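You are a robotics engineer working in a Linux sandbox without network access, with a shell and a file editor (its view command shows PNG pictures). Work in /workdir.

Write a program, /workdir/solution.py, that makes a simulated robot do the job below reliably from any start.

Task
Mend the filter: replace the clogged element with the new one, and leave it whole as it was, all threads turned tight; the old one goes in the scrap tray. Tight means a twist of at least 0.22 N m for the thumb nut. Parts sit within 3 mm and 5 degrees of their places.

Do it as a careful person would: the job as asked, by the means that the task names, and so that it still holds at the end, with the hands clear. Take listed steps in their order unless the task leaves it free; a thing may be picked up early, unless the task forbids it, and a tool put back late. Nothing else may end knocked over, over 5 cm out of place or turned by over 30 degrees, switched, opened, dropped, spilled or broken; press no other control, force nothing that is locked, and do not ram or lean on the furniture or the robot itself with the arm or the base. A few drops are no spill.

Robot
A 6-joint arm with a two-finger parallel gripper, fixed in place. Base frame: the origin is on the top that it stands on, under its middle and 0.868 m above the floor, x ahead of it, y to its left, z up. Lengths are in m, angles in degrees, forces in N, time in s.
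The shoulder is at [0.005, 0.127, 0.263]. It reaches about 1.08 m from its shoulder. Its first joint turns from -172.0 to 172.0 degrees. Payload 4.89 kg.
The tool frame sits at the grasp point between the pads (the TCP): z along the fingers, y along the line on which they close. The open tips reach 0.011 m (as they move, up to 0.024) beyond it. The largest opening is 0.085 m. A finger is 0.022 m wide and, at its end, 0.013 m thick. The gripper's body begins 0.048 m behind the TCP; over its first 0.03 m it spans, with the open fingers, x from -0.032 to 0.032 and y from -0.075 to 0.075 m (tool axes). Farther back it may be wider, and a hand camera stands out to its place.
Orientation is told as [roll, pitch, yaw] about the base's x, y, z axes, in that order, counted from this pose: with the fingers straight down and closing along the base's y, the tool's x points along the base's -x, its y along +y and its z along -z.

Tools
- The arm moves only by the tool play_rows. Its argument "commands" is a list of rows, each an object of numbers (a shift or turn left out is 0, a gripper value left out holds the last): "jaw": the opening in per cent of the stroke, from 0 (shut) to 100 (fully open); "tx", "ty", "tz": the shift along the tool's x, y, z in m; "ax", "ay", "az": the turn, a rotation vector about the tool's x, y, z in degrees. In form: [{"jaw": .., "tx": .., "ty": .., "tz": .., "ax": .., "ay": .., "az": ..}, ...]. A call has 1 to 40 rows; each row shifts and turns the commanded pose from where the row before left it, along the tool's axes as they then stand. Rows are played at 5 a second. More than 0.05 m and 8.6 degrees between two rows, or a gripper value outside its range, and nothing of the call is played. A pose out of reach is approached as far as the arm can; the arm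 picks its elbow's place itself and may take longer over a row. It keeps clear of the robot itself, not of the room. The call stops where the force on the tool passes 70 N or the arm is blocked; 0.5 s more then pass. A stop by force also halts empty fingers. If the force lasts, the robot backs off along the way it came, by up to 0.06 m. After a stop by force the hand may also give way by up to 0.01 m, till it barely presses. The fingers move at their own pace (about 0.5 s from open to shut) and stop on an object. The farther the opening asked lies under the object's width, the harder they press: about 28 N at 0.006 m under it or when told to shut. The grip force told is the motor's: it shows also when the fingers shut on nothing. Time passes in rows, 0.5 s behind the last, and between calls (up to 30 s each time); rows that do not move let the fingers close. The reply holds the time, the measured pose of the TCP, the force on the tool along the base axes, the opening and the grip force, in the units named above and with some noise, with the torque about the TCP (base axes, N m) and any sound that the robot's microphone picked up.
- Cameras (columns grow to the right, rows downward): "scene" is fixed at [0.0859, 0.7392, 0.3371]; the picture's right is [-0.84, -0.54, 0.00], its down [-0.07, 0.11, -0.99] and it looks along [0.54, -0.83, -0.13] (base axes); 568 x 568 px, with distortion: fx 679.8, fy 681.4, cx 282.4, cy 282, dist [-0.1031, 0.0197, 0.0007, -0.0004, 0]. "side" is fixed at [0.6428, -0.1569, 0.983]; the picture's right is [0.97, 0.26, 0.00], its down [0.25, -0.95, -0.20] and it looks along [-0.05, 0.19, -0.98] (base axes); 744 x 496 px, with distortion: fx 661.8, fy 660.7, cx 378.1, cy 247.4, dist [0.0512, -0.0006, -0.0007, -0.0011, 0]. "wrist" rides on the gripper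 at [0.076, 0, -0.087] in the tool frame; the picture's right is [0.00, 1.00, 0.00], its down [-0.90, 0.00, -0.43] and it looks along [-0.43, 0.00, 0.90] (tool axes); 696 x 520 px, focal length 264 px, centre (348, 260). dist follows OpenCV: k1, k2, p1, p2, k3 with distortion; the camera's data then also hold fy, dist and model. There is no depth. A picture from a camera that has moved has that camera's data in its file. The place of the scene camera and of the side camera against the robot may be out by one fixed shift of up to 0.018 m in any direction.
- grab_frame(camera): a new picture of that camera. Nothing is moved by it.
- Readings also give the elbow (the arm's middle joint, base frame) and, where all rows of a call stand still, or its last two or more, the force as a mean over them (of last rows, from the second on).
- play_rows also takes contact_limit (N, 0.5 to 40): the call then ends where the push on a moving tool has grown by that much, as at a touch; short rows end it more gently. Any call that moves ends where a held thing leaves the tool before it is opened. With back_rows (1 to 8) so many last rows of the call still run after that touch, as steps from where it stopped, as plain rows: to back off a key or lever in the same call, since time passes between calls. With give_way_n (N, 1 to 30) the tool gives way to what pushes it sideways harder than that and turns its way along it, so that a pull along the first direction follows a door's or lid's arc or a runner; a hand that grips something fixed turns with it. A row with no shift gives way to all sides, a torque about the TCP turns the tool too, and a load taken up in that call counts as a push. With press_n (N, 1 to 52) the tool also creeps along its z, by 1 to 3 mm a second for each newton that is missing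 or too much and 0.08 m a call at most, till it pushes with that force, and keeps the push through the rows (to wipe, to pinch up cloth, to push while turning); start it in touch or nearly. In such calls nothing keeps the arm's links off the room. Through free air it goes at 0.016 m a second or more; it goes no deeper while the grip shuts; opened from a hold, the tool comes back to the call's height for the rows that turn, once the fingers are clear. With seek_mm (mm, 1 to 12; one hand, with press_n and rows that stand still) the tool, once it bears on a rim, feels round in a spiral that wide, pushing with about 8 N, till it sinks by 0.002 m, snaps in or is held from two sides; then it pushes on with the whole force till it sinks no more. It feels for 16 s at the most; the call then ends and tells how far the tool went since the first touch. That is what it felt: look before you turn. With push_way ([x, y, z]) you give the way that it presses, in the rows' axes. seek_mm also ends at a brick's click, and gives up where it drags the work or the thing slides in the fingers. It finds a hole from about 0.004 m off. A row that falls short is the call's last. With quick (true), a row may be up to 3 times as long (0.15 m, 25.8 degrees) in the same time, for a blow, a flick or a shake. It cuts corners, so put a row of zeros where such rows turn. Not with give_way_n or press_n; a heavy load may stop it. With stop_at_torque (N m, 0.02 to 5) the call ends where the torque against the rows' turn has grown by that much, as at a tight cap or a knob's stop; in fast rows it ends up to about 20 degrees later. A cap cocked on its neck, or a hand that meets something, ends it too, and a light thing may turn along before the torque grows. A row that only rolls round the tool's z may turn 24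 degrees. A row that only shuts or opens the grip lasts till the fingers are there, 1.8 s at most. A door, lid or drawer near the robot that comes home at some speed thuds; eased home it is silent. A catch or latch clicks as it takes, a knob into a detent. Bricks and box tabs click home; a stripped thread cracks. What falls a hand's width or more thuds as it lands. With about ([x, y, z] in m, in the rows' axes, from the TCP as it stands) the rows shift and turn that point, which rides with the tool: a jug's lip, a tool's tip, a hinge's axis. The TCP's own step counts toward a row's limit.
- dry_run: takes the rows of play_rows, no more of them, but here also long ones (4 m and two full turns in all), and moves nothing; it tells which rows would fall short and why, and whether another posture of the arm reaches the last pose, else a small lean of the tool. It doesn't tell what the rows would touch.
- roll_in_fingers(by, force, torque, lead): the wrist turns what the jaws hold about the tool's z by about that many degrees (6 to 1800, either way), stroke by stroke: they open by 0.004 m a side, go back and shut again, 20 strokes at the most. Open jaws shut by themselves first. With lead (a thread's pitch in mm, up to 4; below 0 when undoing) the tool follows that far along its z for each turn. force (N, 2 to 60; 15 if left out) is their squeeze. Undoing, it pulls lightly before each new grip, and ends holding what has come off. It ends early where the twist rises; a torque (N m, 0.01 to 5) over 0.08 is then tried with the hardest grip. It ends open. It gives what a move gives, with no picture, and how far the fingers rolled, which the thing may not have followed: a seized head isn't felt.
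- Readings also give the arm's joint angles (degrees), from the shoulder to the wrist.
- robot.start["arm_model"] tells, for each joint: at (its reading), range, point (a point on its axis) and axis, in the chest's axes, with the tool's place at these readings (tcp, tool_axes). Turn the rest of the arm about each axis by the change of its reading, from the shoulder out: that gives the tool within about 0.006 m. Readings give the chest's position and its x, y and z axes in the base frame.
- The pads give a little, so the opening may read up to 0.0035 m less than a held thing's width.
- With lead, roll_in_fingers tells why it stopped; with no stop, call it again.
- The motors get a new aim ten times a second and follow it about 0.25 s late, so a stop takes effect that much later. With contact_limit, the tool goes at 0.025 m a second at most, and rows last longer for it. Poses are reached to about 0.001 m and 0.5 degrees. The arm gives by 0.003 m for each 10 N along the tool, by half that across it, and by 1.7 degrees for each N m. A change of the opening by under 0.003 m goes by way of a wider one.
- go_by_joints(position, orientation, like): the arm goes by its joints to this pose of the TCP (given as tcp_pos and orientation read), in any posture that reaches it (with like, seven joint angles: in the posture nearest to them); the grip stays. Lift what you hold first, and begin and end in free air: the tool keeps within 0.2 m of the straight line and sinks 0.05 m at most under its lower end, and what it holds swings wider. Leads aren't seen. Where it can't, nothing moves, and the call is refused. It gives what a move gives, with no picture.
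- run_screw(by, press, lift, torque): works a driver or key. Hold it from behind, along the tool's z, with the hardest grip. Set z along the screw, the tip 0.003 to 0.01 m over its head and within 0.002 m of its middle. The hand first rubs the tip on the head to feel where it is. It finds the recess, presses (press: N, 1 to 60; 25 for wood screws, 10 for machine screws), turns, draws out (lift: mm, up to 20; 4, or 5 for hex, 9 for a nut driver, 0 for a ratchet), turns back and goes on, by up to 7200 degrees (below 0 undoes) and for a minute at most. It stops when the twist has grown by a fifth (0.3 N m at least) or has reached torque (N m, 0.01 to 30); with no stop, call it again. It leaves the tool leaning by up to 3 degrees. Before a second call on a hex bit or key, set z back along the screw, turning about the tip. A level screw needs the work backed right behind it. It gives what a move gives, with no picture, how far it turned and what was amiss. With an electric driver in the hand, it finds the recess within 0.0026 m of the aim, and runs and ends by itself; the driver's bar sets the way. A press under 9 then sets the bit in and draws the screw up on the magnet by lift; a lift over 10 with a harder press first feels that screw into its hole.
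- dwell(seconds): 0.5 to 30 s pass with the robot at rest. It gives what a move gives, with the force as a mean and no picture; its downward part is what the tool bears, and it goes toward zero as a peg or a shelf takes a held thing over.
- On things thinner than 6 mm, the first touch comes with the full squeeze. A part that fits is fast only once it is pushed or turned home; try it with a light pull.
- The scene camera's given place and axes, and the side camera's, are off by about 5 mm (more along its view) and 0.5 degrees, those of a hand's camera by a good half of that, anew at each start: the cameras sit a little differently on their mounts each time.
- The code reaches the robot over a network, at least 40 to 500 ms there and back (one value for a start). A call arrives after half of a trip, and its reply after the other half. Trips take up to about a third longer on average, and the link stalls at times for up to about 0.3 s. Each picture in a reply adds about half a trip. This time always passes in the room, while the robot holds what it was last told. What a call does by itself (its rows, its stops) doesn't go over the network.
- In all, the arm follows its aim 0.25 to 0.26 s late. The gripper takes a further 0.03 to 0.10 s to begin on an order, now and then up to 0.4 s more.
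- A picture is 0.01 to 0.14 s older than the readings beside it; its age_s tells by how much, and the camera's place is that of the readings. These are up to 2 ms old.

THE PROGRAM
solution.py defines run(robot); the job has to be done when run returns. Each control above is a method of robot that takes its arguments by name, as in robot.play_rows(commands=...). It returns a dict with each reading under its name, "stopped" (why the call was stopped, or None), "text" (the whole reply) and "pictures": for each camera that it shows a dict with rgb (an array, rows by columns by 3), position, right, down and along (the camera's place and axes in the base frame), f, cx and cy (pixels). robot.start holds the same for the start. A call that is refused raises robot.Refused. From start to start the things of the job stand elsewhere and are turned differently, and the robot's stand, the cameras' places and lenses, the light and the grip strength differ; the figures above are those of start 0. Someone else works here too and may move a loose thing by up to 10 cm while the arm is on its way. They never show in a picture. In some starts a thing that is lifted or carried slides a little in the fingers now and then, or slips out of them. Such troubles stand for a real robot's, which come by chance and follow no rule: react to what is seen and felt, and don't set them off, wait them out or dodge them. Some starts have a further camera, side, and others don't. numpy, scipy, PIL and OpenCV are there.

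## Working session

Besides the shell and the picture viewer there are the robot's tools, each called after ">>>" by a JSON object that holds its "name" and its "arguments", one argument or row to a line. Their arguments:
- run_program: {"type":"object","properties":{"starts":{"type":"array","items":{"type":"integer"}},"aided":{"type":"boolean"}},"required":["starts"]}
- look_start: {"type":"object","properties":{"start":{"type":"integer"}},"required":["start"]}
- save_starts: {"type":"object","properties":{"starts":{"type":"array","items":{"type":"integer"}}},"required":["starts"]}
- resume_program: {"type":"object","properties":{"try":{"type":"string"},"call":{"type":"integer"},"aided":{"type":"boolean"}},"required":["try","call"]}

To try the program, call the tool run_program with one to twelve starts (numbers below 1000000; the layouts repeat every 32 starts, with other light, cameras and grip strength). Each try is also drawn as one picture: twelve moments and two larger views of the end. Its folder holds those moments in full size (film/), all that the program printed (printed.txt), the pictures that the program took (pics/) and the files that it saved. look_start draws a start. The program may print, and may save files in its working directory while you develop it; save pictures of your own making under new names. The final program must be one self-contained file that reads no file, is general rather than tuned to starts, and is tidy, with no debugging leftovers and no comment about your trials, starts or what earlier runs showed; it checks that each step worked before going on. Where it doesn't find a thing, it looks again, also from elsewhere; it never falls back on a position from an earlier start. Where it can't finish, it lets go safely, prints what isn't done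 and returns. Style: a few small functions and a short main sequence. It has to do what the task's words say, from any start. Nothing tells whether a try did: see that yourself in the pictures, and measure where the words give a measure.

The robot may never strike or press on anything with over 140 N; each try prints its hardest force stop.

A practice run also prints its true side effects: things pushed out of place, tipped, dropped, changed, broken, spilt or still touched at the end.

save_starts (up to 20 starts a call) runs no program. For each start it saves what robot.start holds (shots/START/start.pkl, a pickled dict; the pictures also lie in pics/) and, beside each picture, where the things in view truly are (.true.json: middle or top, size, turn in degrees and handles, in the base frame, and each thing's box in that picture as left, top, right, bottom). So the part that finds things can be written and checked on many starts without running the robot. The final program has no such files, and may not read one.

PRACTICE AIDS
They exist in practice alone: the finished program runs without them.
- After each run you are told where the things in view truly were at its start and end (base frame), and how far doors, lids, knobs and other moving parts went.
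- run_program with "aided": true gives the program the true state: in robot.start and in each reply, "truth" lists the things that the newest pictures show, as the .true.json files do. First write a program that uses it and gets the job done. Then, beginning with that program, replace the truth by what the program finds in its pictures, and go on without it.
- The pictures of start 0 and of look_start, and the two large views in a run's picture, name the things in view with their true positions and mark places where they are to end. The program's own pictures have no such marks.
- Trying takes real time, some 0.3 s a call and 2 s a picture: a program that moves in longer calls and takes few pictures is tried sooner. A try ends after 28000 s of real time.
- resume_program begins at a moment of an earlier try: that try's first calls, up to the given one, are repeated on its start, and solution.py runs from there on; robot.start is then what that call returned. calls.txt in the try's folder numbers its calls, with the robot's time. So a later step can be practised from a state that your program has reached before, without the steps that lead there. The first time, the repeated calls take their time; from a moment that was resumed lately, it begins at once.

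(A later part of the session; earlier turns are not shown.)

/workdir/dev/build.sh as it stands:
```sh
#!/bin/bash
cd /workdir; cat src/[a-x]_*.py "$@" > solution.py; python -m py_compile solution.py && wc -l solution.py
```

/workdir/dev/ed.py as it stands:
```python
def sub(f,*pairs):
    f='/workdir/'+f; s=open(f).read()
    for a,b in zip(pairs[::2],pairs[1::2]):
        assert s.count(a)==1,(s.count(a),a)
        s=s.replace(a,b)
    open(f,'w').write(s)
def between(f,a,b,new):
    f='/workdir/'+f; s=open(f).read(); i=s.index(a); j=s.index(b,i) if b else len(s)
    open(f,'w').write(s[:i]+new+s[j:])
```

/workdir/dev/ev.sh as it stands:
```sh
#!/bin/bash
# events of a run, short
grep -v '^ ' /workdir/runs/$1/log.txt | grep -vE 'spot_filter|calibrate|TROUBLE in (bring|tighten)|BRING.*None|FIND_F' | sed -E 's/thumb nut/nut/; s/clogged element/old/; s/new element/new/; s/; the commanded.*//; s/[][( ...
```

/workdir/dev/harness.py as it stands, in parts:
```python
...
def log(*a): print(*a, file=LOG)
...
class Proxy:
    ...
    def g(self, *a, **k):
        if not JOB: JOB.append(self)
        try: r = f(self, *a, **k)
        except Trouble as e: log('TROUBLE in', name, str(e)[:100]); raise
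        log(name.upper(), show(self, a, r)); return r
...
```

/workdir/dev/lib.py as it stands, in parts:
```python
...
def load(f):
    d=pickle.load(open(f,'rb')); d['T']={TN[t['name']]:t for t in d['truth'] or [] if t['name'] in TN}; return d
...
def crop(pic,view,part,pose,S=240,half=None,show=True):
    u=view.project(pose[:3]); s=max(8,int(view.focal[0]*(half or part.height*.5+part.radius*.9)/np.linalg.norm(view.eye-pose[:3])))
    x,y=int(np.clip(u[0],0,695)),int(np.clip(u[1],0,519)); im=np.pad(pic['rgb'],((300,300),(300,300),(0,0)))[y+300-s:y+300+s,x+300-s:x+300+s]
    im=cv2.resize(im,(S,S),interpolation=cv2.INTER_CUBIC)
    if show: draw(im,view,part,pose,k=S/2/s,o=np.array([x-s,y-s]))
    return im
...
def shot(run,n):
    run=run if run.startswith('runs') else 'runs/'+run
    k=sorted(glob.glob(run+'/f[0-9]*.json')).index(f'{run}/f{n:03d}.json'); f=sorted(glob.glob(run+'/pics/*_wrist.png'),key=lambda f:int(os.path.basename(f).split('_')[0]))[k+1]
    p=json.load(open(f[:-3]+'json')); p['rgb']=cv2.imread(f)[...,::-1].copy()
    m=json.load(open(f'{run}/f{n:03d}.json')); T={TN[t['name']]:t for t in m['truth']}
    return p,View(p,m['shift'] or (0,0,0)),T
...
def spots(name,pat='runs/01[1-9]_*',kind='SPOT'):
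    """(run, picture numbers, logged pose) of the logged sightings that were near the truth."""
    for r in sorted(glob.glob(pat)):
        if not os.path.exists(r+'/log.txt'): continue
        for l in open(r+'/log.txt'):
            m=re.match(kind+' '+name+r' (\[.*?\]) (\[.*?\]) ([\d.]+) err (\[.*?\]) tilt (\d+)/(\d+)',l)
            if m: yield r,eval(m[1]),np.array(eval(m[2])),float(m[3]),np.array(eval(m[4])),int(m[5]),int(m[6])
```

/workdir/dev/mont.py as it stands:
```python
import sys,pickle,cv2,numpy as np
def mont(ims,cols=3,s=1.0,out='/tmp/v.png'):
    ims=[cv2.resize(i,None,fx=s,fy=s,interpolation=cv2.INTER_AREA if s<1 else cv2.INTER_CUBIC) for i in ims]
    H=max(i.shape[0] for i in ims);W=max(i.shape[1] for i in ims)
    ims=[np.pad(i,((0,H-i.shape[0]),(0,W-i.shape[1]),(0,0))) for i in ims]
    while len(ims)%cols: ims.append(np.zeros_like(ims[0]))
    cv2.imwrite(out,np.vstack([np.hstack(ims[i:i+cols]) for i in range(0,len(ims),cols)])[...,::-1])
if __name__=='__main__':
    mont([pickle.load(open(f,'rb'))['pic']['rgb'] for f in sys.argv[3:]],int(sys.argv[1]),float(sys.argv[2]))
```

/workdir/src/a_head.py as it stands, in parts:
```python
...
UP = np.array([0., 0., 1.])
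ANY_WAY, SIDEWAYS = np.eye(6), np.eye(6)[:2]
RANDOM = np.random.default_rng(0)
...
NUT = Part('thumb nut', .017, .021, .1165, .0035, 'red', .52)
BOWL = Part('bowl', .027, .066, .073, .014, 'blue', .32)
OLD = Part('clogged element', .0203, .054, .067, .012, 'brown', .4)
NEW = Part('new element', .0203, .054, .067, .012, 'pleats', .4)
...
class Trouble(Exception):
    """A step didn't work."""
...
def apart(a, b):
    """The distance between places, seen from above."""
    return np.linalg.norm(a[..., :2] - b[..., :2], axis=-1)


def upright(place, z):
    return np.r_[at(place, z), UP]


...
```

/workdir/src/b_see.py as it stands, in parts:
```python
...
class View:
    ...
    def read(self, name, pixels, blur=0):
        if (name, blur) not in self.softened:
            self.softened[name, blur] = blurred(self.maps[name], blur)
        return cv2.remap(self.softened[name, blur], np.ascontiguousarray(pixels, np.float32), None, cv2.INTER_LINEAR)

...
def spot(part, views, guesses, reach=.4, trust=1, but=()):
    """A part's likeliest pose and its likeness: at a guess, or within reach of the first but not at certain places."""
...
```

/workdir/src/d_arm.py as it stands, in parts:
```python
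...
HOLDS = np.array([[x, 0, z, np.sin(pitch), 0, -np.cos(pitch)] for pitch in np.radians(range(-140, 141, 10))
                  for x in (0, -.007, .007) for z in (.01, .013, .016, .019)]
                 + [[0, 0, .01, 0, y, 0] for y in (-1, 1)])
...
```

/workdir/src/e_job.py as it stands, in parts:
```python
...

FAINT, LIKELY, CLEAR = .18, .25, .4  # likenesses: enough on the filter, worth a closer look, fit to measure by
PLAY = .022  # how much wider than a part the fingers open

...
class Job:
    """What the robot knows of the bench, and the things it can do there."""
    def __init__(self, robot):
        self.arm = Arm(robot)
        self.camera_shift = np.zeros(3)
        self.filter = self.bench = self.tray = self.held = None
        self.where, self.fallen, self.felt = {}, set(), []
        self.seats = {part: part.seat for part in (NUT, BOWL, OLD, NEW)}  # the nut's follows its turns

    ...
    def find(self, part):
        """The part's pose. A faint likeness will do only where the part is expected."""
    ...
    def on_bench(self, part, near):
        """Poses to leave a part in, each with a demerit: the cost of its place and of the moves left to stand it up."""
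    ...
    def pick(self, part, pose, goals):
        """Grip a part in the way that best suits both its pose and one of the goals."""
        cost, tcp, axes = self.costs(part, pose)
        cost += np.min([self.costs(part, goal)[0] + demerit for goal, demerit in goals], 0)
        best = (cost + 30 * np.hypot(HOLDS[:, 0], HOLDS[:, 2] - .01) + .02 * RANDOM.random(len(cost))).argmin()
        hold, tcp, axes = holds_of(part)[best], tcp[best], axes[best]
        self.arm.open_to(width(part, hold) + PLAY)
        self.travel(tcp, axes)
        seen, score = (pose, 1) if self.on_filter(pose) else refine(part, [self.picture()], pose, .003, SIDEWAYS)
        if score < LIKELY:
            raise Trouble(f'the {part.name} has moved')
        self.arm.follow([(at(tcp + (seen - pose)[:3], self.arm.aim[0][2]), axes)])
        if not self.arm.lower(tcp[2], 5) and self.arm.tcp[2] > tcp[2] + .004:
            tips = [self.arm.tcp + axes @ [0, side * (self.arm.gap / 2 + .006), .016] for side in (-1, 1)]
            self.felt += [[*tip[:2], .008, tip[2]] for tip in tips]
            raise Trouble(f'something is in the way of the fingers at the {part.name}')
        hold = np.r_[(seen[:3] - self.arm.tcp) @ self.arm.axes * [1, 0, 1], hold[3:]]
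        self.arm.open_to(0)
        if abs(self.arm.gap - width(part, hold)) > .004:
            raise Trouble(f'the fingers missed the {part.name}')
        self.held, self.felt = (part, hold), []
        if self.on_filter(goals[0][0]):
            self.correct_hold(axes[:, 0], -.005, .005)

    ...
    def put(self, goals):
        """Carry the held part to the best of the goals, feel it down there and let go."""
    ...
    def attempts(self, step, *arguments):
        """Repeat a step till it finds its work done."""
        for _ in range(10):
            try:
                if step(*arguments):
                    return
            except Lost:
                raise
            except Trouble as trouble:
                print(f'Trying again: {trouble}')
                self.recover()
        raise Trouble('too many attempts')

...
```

View /workdir/dev/o.png

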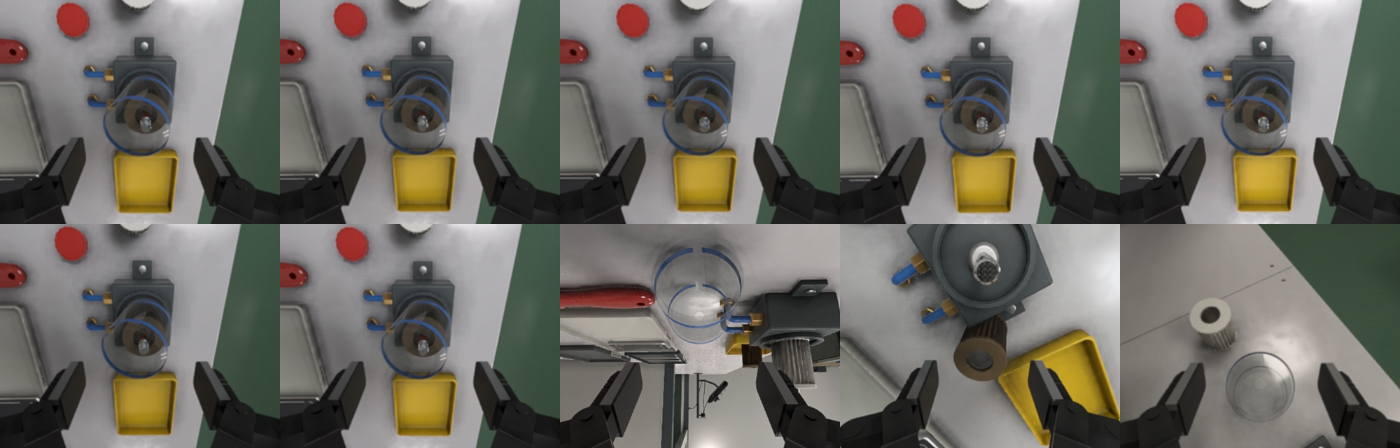

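```bash
cd /workdir && python3 - <<'EOF'
exec(open('dev/ed.py').read())
sub('src/e_job.py',"""        best = (cost + 30 * np.hypot(HOLDS[:, 0], HOLDS[:, 2] - .01) + .02 * RANDOM.random(len(cost))).argmin()
""","""        cost += 30 * np.hypot(HOLDS[:, 0], HOLDS[:, 2] - .01)
        best = (cost + .15 * self.setbacks * RANDOM.random(len(cost))).argmin()  # vary what keeps failing
""",
"        self.where, self.fallen, self.felt = {}, set(), []\n","        self.where, self.fallen, self.felt, self.setbacks = {}, set(), [], 0\n",
"""        for _ in range(10):
            try:""","""        self.setbacks = 0
        for _ in range(12):
            try:""",
"""                print(f'Trying again: {trouble}')
""","""                print(f'Trying again: {trouble}')
                self.setbacks += 1
""")
EOF
cat > dev/e2e.py <<'EOF'


# ======== dev: lays each part down and makes the side grips look blocked
def _run(robot):
    job = Job(robot)
    job.attempts(job.survey)
    job.attempts(job.bring, NUT, 'bench')
    def lay(part):
        pose = job.find(part)
        goals = [(g, d) for g, d in job.on_bench(part, pose) if abs(g[5]) < .1]
        job.pick(part, pose, goals); job.put(goals); return True
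    for part in BOWL, NEW:
        job.attempts(job.bring, part, 'bench')
        job.attempts(lay, part)
        pose = job.find(part)
        side = np.cross(pose[3:], UP)
        job.felt = [[*(pose[:3] + s * side * (part.radius + .017))[:2], .008, .03] for s in (-1, 1)]
        log('BLOCKED', part.name)
        job.attempts(job.bring, part, 'bench')
EOF
dev/build.sh dev/harness.py dev/e2e.py
```

```text
977 solution.py
```

>>> {"name": "run_program", "arguments": {
  "starts": [162],
  "aided": true
}}

```text
start 162: the program ran to its end; ended at 795 s after 230 calls; force stops 0; side effects: none; picture: runs/031_start162/film.png
truly, at the start (base frame, m): element middle [0.437, 0.003, 0.027], turned -120.0 degrees; filter bowl middle [0.65, 0.035, 0.073], turned -180.0 degrees; thumb nut middle [0.65, 0.035, 0.116], turned -180.0 degrees; clogged element middle [0.65, 0.035, 0.067], turned -180.0 degrees; scrap tray top [0.82, 0.04, 0.004], turned -180.0 degrees; gauge lift lever middle [0.442, -0.371, 0.148], turned to -0.0 degrees (shut 0.0, open 50.0); sanding block middle [0.45, -0.18, 0.015], turned -176.0 degrees; gauge plunger middle [0.49, -0.39, 0.069], slid to -0.0 (shut 0.0, open 0.026); chip brush middle [0.605, -0.225, 0.008], turned -90.0 degrees; sponge middle [0.29, -0.18, 0.016]
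truly, at the end (base frame, m): element middle [0.538, -0.108, 0.027], turned -158.0 degrees; filter bowl middle [0.461, -0.08, 0.033], turned 109.0 degrees; thumb nut middle [0.538, 0.012, 0.011], turned 165.0 degrees; clogged element middle [0.65, 0.035, 0.067], turned -180.0 degrees; scrap tray top [0.82, 0.04, 0.004], turned -180.0 degrees; sanding block middle [0.45, -0.18, 0.015], turned -176.0 degrees; chip brush middle [0.605, -0.225, 0.008], turned -90.0 degrees; gauge lift lever middle [0.442, -0.371, 0.148], turned to -0.0 degrees (shut 0.0, open 50.0); sponge middle [0.29, -0.18, 0.016]; gauge plunger middle [0.49, -0.39, 0.069], slid to -0.0 (shut 0.0, open 0.026); outfeed tray middle [0.76, -0.2, 0.007], turned 180.0 degrees; engraving bit middle [0.704, -0.41, 0.032], turned -180.0 degrees; engraved plate middle [0.835, -0.2, 0.008], turned -179.0 degrees; bit block middle [0.72, -0.41, 0.012], turned -180.0 degrees; engraving bit middle [0.736, -0.41, 0.032], turned -180.0 degrees; top tool cabinet drawer middle [0.665, 0.009, -0.169], slid to 0.0 (shut 0.0, open 0.375)
truly, parts that move: gauge lift lever turns from 0 (shut) to 50 (open) degrees: -0 at the start, -0 to -0 on the way, -0 at the end; gauge plunger slides from 0 (shut) to 26 (open) mm: -0 at the start, -0 to -0 on the way, -0 at the end; top tool cabinet drawer slides from 0 (shut) to 375 (open) mm: 0 at the start, 0 to 0 on the way, 0 at the end; second tool cabinet drawer slides from 0 (shut) to 375 (open) mm: 0 at the start, 0 to 0 on the way, 0 at the end; third tool cabinet drawer slides from 0 (shut) to 375 (open) mm: 0 at the start, 0 to 0 on the way, 0 at the end; bench scale tare button slides from 0 (shut) to 2 (open) mm: -0 at the start, -0 to -0 on the way, -0 at the end
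Trying again: the bowl has moved
Trying again: the bowl has moved
Trying again: the bowl has moved
Trying again: the bowl has moved
Trying again: stopped in row 8: the held thing left the tool; the commanded pose is now the measured one
Trying again: stopped in row 13: the held thing left the tool; the commanded pose is now the measured one
```

```bash
cd /workdir && dev/ev.sh 031_start162 | tail -n +9
```

```text
PICK bowl -.1 .1 -15.3 hold -.001 0 .023 0 0 -1.0 err -.1 -.1 .3 tilt 0/0
PUT .571 -.061 .035 0 0 1.0 0 0 -14.7
SPOT bowl 55 57 .571 -.061 .033 0 0 1.0 .55 err .8 -.5 0 tilt 0/0 4s
BRING bowl bench True
SPOT bowl 59 61 .571 -.059 .033 0 0 1.0 .55 err .7 .6 0 tilt 0/0 4s
FIT pick bowl 64 -.5 -.8 0 .22 err .2 -.2 0 tilt 0/0
TROUBLE in pick the bowl has moved
SPOT bowl 69 71 .57 -.06 .033 0 0 1.0 .59 err -.4 -.1 0 tilt 0/0 4s
FIT pick bowl 74 .4 .4 0 .19 err 0 .3 0 tilt 0/0
TROUBLE in pick the bowl has moved
SPOT bowl 79 81 .57 -.061 .033 0 0 1.0 .59 err -.3 -.6 0 tilt 0/0 4s
FIT pick bowl 84 .2 .1 0 .22 err -.1 -.5 0 tilt 0/0
TROUBLE in pick the bowl has moved
SPOT bowl 89 91 .57 -.06 .035 0 0 1.0 .59 err -.3 -.1 2.4 tilt 0/0 4s
FIT pick bowl 94 .3 -.1 0 .17 err 0 -.1 0 tilt 0/0
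TROUBLE in pick the bowl has moved
SPOT bowl 99 101 .57 -.06 .033 0 0 1.0 .57 err -.2 .1 0 tilt 0/0 4s
FIT pick bowl 104 .8 .3 0 .9 err .6 .3 0 tilt 0/0
PICK bowl 0 -50.1 15.1 hold .002 0 .022 -.766 0 -.643 err -.4 .3 .4 tilt 0/0
PUT .569 -.06 .029 .706 -.708 .003 -.2 39.7 -45.3
SPOT bowl 114 116 .569 -.056 .027 .7 -.714 0 .92 err -1.1 2.5 -1.0 tilt 90/90 4s
BLOCKED bowl
SPOT bowl 118 120 .569 -.056 .027 .701 -.713 0 .95 err -.9 1.8 -1.0 tilt 90/90 4s
FIT pick bowl 123 .5 .3 0 .9 err -.4 2.1 -1.0 tilt 90/90
PICK bowl -.2 50.1 -45.8 hold .017 0 .029 -.643 0 -.766 err -.5 -.5 -.6 tilt 90/90
PUT .467 -.076 .033 -.007 -.002 1.0 .3 -39.9 -60.0
SPOT bowl 133 135 .467 -.075 .035 0 0 1.0 .52 err -.1 .2 2.1 tilt 0/0 4s
BRING bowl bench True
SPOT new 137 139 .437 .003 .027 0 0 1.0 .68 err .3 .5 0 tilt 0/0 6s
BRING new bench True
SPOT new 141 143 .437 .004 .027 0 0 1.0 .74 err .3 .9 0 tilt 0/0 6s
FIT pick new 146 .4 -.7 0 .78 err .7 .1 0 tilt 0/0
PICK new .2 50.0 15.0 hold -.007 0 .024 .766 0 -.643 err 1.0 .6 .2 tilt 0/0
TROUBLE in put stopped in row 8: the held thing left the tool
SPOT new 156 158 .449 -.005 .027 0 0 1.0 .78 err -1.0 -.1 0 tilt 0/0 5s
SPOT new 160 162 .45 -.004 .027 0 0 1.0 .73 err .2 .6 0 tilt 0/0 5s
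FIT pick new 165 -.1 -1.3 0 .62 err .2 -.7 0 tilt 0/0
PICK new 0 -40.2 90.2 hold .008 0 .026 -.643 0 -.766 err -.1 -.9 .2 tilt 0/0
TROUBLE in put stopped in row 13: the held thing left the tool
SPOT new 175 177 .396 .019 .027 0 0 1.0 .7 err -1.0 .7 0 tilt 0/0 5s
SPOT new 179 181 .398 .017 .029 0 0 1.0 .77 err .7 -.6 2.3 tilt 0/0 5s
FIT pick new 184 1.2 1.4 0 .75 err 1.9 .8 0 tilt 0/0
PICK new .2 40.1 -14.9 hold -.014 0 .029 .643 0 -.766 err 2.0 -1.2 .3 tilt 0/0
PUT .546 -.058 .023 .001 -1.0 .002 .2 -49.7 89.8
SPOT new 194 196 .549 -.058 .02 .002 1.0 0 .46 err .4 .4 .3 tilt 90/90 5s
BLOCKED new
SPOT new 198 200 .548 -.058 .023 -.01 1.0 0 .53 err -.7 .1 2.8 tilt 90/90 6s
FIT pick new 203 .6 .5 0 .28 err -.1 .6 .3 tilt 90/90
PICK new -.1 .1 .6 hold -.001 0 .011 0 1.0 0 err .9 1.5 .5 tilt 90/90
PUT .539 -.108 .02 -.003 1.0 0 0 .1 .2
SPOT new 213 215 .537 -.108 .02 -.028 1.0 0 .53 err .4 .4 .3 tilt 90/90 6s
FIT pick new 218 -.7 2.7 0 .46 err -.3 3.1 .3 tilt 90/90
PICK new 0 -50.0 91.6 hold .008 0 .006 -.643 0 .766 err -.7 3.0 .5 tilt 90/90
PUT .539 -.109 .025 .001 .002 -1.0 .2 40.0 -29.8
SPOT new 228 230 .538 -.107 .027 0 0 1.0 .76 err .2 1.0 0 tilt 0/0 4s
BRING new bench True
```

```bash
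cd /workdir && grep -E "^ (14[4-9]|15[01]|16[4-9]|170) " runs/031_start162/log.txt | cut -c1-220; sed -n '150,151p;169p' runs/031_start162/calls.txt | cut -c1-300
```

```text
 144 play  2 t 570.7 [0.4393, -0.0315, 0.139] [8.9, 4.5, 63.2] F [-0.2, 0.3, 0.9] 0.03 gap 0.0632 j [-22.8, 5.7, -85.3]   
 145 play  11 t 573.6 [0.4498, 0.0081, 0.1021] [-0.1, 50.1, 14.8] F [0.2, 1.0, 1.1] 0.0 gap 0.0632 j [-8.0, 32.1, -15.1]   
 147 play  1 t 575.2 [0.4513, 0.0055, 0.1008] [0.1, 50.0, 15.0] F [-0.8, 0.0, 0.2] -0.02 gap 0.0632 j [-8.1, 32.1, -15.3]   
 148 play {'contact_limit': 5} 14 t 578.7 [0.4512, 0.0061, 0.0479] [0.1, 50.0, 15.0] F [0.0, 0.1, -0.3] 0.02 gap 0.0632 j [-8.2, 38.0, -15.4]   
 149 play  2 t 580.5 [0.4513, 0.0061, 0.0481] [0.2, 50.0, 15.0] F [-0.2, 0.5, -0.4] 0.01 gap 0.0407 j [-8.2, 38.0, -15.4]   
 150 play  20 t 582.8 [0.4765, -0.0165, 0.135] [25.5, 30.9, 40.8] F [0.1, 0.1, 0.1] -0.01 gap 0.0 j [-15.8, 25.7, -46.5]   stopped in row 8: the held thing left the tool; the commanded pose is now the measured one
 151 play  2 t 584.3 [0.4758, -0.0154, 0.1337] [25.5, 30.9, 40.9] F [0.8, 0.0, -1.1] -0.01 gap 0.0626 j [-15.7, 25.7, -46.4]   
 164 play  9 t 623.7 [0.4518, -0.0159, 0.0916] [0.1, -40.0, 89.7] F [-0.2, 0.5, -0.2] 0.01 gap 0.0628 j [-42.1, 17.5, -139.5]   
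 166 play  1 t 625.3 [0.4489, -0.0158, 0.0905] [0.1, -40.1, 90.0] F [-0.1, 0.2, -0.4] 0.02 gap 0.0628 j [-42.1, 17.5, -139.8]   
 167 play {'contact_limit': 5} 10 t 628.0 [0.4499, -0.0164, 0.0514] [0.1, -40.1, 90.0] F [0.4, 0.3, 0.4] -0.03 gap 0.0628 j [-42.1, 24.2, -139.9]   
 168 play  2 t 629.3 [0.4499, -0.0166, 0.0516] [0.0, -40.2, 90.2] F [-1.2, 0.5, 3.5] -0.01 gap 0.0396 j [-42.1, 24.2, -140.0]   
 169 play  23 t 632.6 [0.4723, 0.0107, 0.0954] [41.9, -4.2, 27.6] F [-0.4, 0.1, -0.1] 0.03 gap 0.0 j [-32.1, 23.3, -68.8]   stopped in row 13: the held thing left the tool; the commanded pose is now the measured on
 170 play  2 t 634.2 [0.4723, 0.0107, 0.0954] [41.8, -4.5, 27.5] F [-0.3, 0.8, 0.1] 0.03 gap 0.0626 j [-32.1, 23.3, -68.8]   
150 582.8 s play_rows
151 584.3 s play_rows
169 632.6 s play_rows
```

```bash
cd /workdir && cat > dev/t30.py <<'EOF'
exec(open('dev/lib.py').read())
import random; random.seed(1)
C=[s for name in ('thumb nut','bowl','clogged element','new element') for s in spots(name,'runs/02[3-9]*') if s[1][0]>20]
def farness(s):
    l=[x for x in open(s[0]+'/log.txt') if x.startswith('SURVEY')][0]; return apart(np.array(eval(re.search(r'\[.*?\]',l)[0])),s[2])
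C=[s for s in C if farness(s)>.13]; random.shuffle(C); C=C[:44][int(sys.argv[1])::2]
_r=refine
for r,ns,pose,score,err,t1,t2 in C:
    S=[shot(r,n) for n in ns]; vs=[s[1] for s in S]
    if vs[0].eye[2]>.3: continue
    out=[]
    for part in (NUT,BOWL,OLD,NEW):
        T=[s[2][part]['centre'] for s in S if part in s[2] and 'centre' in s[2][part]]
        if part in (OLD,NEW,BOWL):
            l=[x for x in open(r+'/log.txt') if x.startswith('SURVEY')][0]; T.append(eval(re.search(r'\[.*?\]',l)[0]))
        def refine(part,views,poses,spread,ways=ANY_WAY):
            poses=np.atleast_2d(poses)
            if len(poses)>100:
                for t in T: poses=poses[apart(poses,np.array(t))>.06]
            elif spread==.006: return poses[0],0
            return _r(part,views,poses,spread,ways)
        p,s=spot(part,vs,upright(pose,.03),reach=.15)
        if any(apart(p,np.array(t))<.04 for t in T): s=-1
        out.append(round(float(s),2))
        if s>.8*part.sure: pickle.dump((r,ns,part.name,p,s),open(f'dev/fp_{r[-3:]}_{ns[0]}_{part.name[:3]}.pkl','wb'))
    print(r[-3:],ns[0],*out,end=' | ',flush=True)
EOF
rm -f dev/fp_*; export OMP_NUM_THREADS=1; time (timeout 560 python3 dev/t30.py 0 > dev/o0.txt & timeout 560 python3 dev/t30.py 1 > dev/o1.txt; wait); cat dev/o0.txt dev/o1.txt
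```

```text
160 75 0.13 0.06 0.05 0.23 | 177 133 0.37 0.14 0.39 0.26 | 147 223 0.32 0.11 0.37 0.22 | 158 153 0.18 0.07 0.29 0.21 | 155 132 0.1 0.05 0.05 0.23 | 169 204 0.24 0.1 0.04 0.36 | 157 83 0.24 0.09 0.04 0.43 | 173 211 0.21 0.08 0.05 0.26 | 161 155 0.38 0.11 0.39 0.21 | 136 71 0.26 0.19 0.01 0.27 | 148 252 0.16 0.1 -1.0 0.48 | 163 260 0.28 0.06 0.37 0.21 | 157 88 0.3 0.11 0.35 0.25 | 156 57 0.36 0.12 0.38 0.27 | 163 170 0.34 0.07 0.39 0.23 | 173 150 -1.0 0.09 0.27 0.21 | 155 215 0.77 0.62 0.4 0.23 | 161 137 0.41 0.11 0.4 0.32 | 155 311 0.79 0.65 0.4 0.24 | 162 140 0.19 0.16 0.07 0.24 | 134 178 0.04 0.1 0.05 0.34 | 160 119 0.24 0.07 0.27 0.22 | 149 141 0.34 0.14 0.06 0.31 | 163 154 0.35 0.14 0.38 0.23 | 139 164 0.17 0.1 -1.0 0.37 | 136 83 0.0 0.24 0.0 0.21 | 156 287 0.37 0.12 0.38 0.17 | 177 160 0.42 0.11 0.04 0.31 | 161 95 0.13 0.07 0.06 0.36 | 155 116 0.34 0.09 0.4 0.3 | 161 178 0.2 0.1 0.31 0.24 | 177 55 0.38 0.08 0.12 0.37 | 162 170 0.19 0.15 0.06 0.24 | 160 207 0.15 0.05 0.05 0.41 | 163 174 0.39 0.06 0.35 0.24 | 
real	3m44.906s
user	7m4.685s
sys	0m2.789s
```

```bash
cd /workdir && cat > dev/t31.py <<'EOF'
exec(open('dev/lib.py').read())
P={p.name:p for p in (NUT,BOWL,OLD,NEW)}
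D=[pickle.load(open(f,'rb')) for f in glob.glob('dev/fp_*.pkl')]
ims=[]
for name,k in (('new element',7),('thumb nut',3),('bowl',1),('clogged element',4)):
    for r,ns,_,p,s in sorted([d for d in D if d[2]==name],key=lambda d:-d[4])[:k]:
        print(name,r[-3:],ns,p.round(2),round(s,2))
        for n in ns:
            pic,v,T=shot(r,n); ims.append(crop(pic,v,P[name],p,S=140,half=.06))
ims+=[ims[0]*0]*(-len(ims)%10)
cv2.imwrite('dev/o.png',np.vstack([np.hstack(ims[i:i+10]) for i in range(0,len(ims),10)])[...,::-1])
EOF
python3 dev/t31.py
```

```text
new element 148 [252, 254] [ 0.45 -0.67  0.06  0.64 -0.77  0.  ] 0.48
new element 157 [83, 85] [ 0.6   0.15  0.05 -1.    0.09  0.  ] 0.43
new element 160 [207, 209] [ 0.89 -0.15  0.05  0.97 -0.08  0.24] 0.41
new element 139 [164, 166] [ 0.61  0.17  0.03 -1.    0.09  0.  ] 0.37
new element 177 [55, 57] [ 0.86  0.1   0.06 -0.58  0.82  0.  ] 0.37
new element 161 [95, 97] [ 0.52 -0.73  0.04  0.68 -0.73  0.  ] 0.36
new element 169 [204, 206] [ 0.61  0.16  0.03 -0.95  0.23  0.21] 0.36
thumb nut 155 [311, 313] [ 0.31 -0.41  0.01  0.    0.    1.  ] 0.79
thumb nut 155 [215, 217] [ 0.31 -0.41  0.01  0.    0.    1.  ] 0.77
thumb nut 177 [160, 162] [ 0.82  0.2   0.06 -1.   -0.05 -0.  ] 0.42
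bowl 155 [311, 313] [ 0.24 -0.43  0.03 -0.   -0.    1.  ] 0.65
clogged element 161 [137, 139] [ 0.22 -0.54  0.02 -0.65 -0.76  0.  ] 0.4
clogged element 155 [116, 118] [ 0.13 -0.48  0.02  0.77  0.64  0.  ] 0.4
clogged element 155 [311, 313] [ 0.13 -0.48  0.01 -0.77 -0.64  0.  ] 0.4
clogged element 155 [215, 217] [ 0.13 -0.49  0.01  0.76  0.65  0.  ] 0.4
```

View /workdir/dev/o.png

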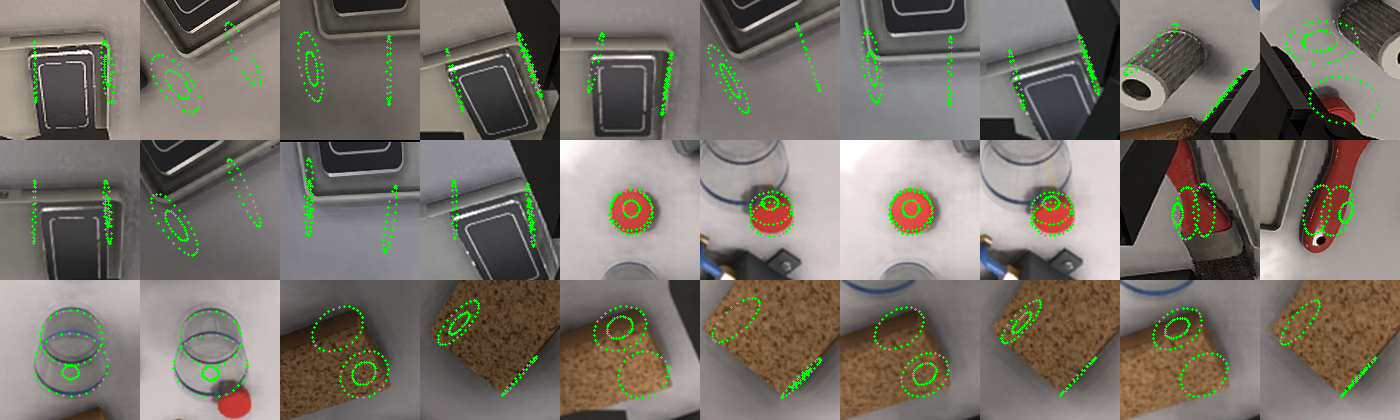

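```bash
cd /workdir && python3 - <<'EOF'
exec(open('dev/ed.py').read())
sub('src/e_job.py',"""FAINT, LIKELY, CLEAR = .18, .25, .4  # likenesses: enough on the filter, worth a closer look, fit to measure by
""","""# Likenesses: a part is still there; it is on the filter or worth a closer look; it is where it was left; it can be measured.
TRACE, FAINT, LIKELY, CLEAR = .12, .18, .25, .4
""",
"""        if score < LIKELY:
            raise Trouble(f'the {part.name} has moved')""","""        if score < TRACE:
            raise Trouble(f'the {part.name} has moved')""")
EOF
dev/build.sh dev/harness.py dev/drop2.py
```

```text
985 solution.py
```

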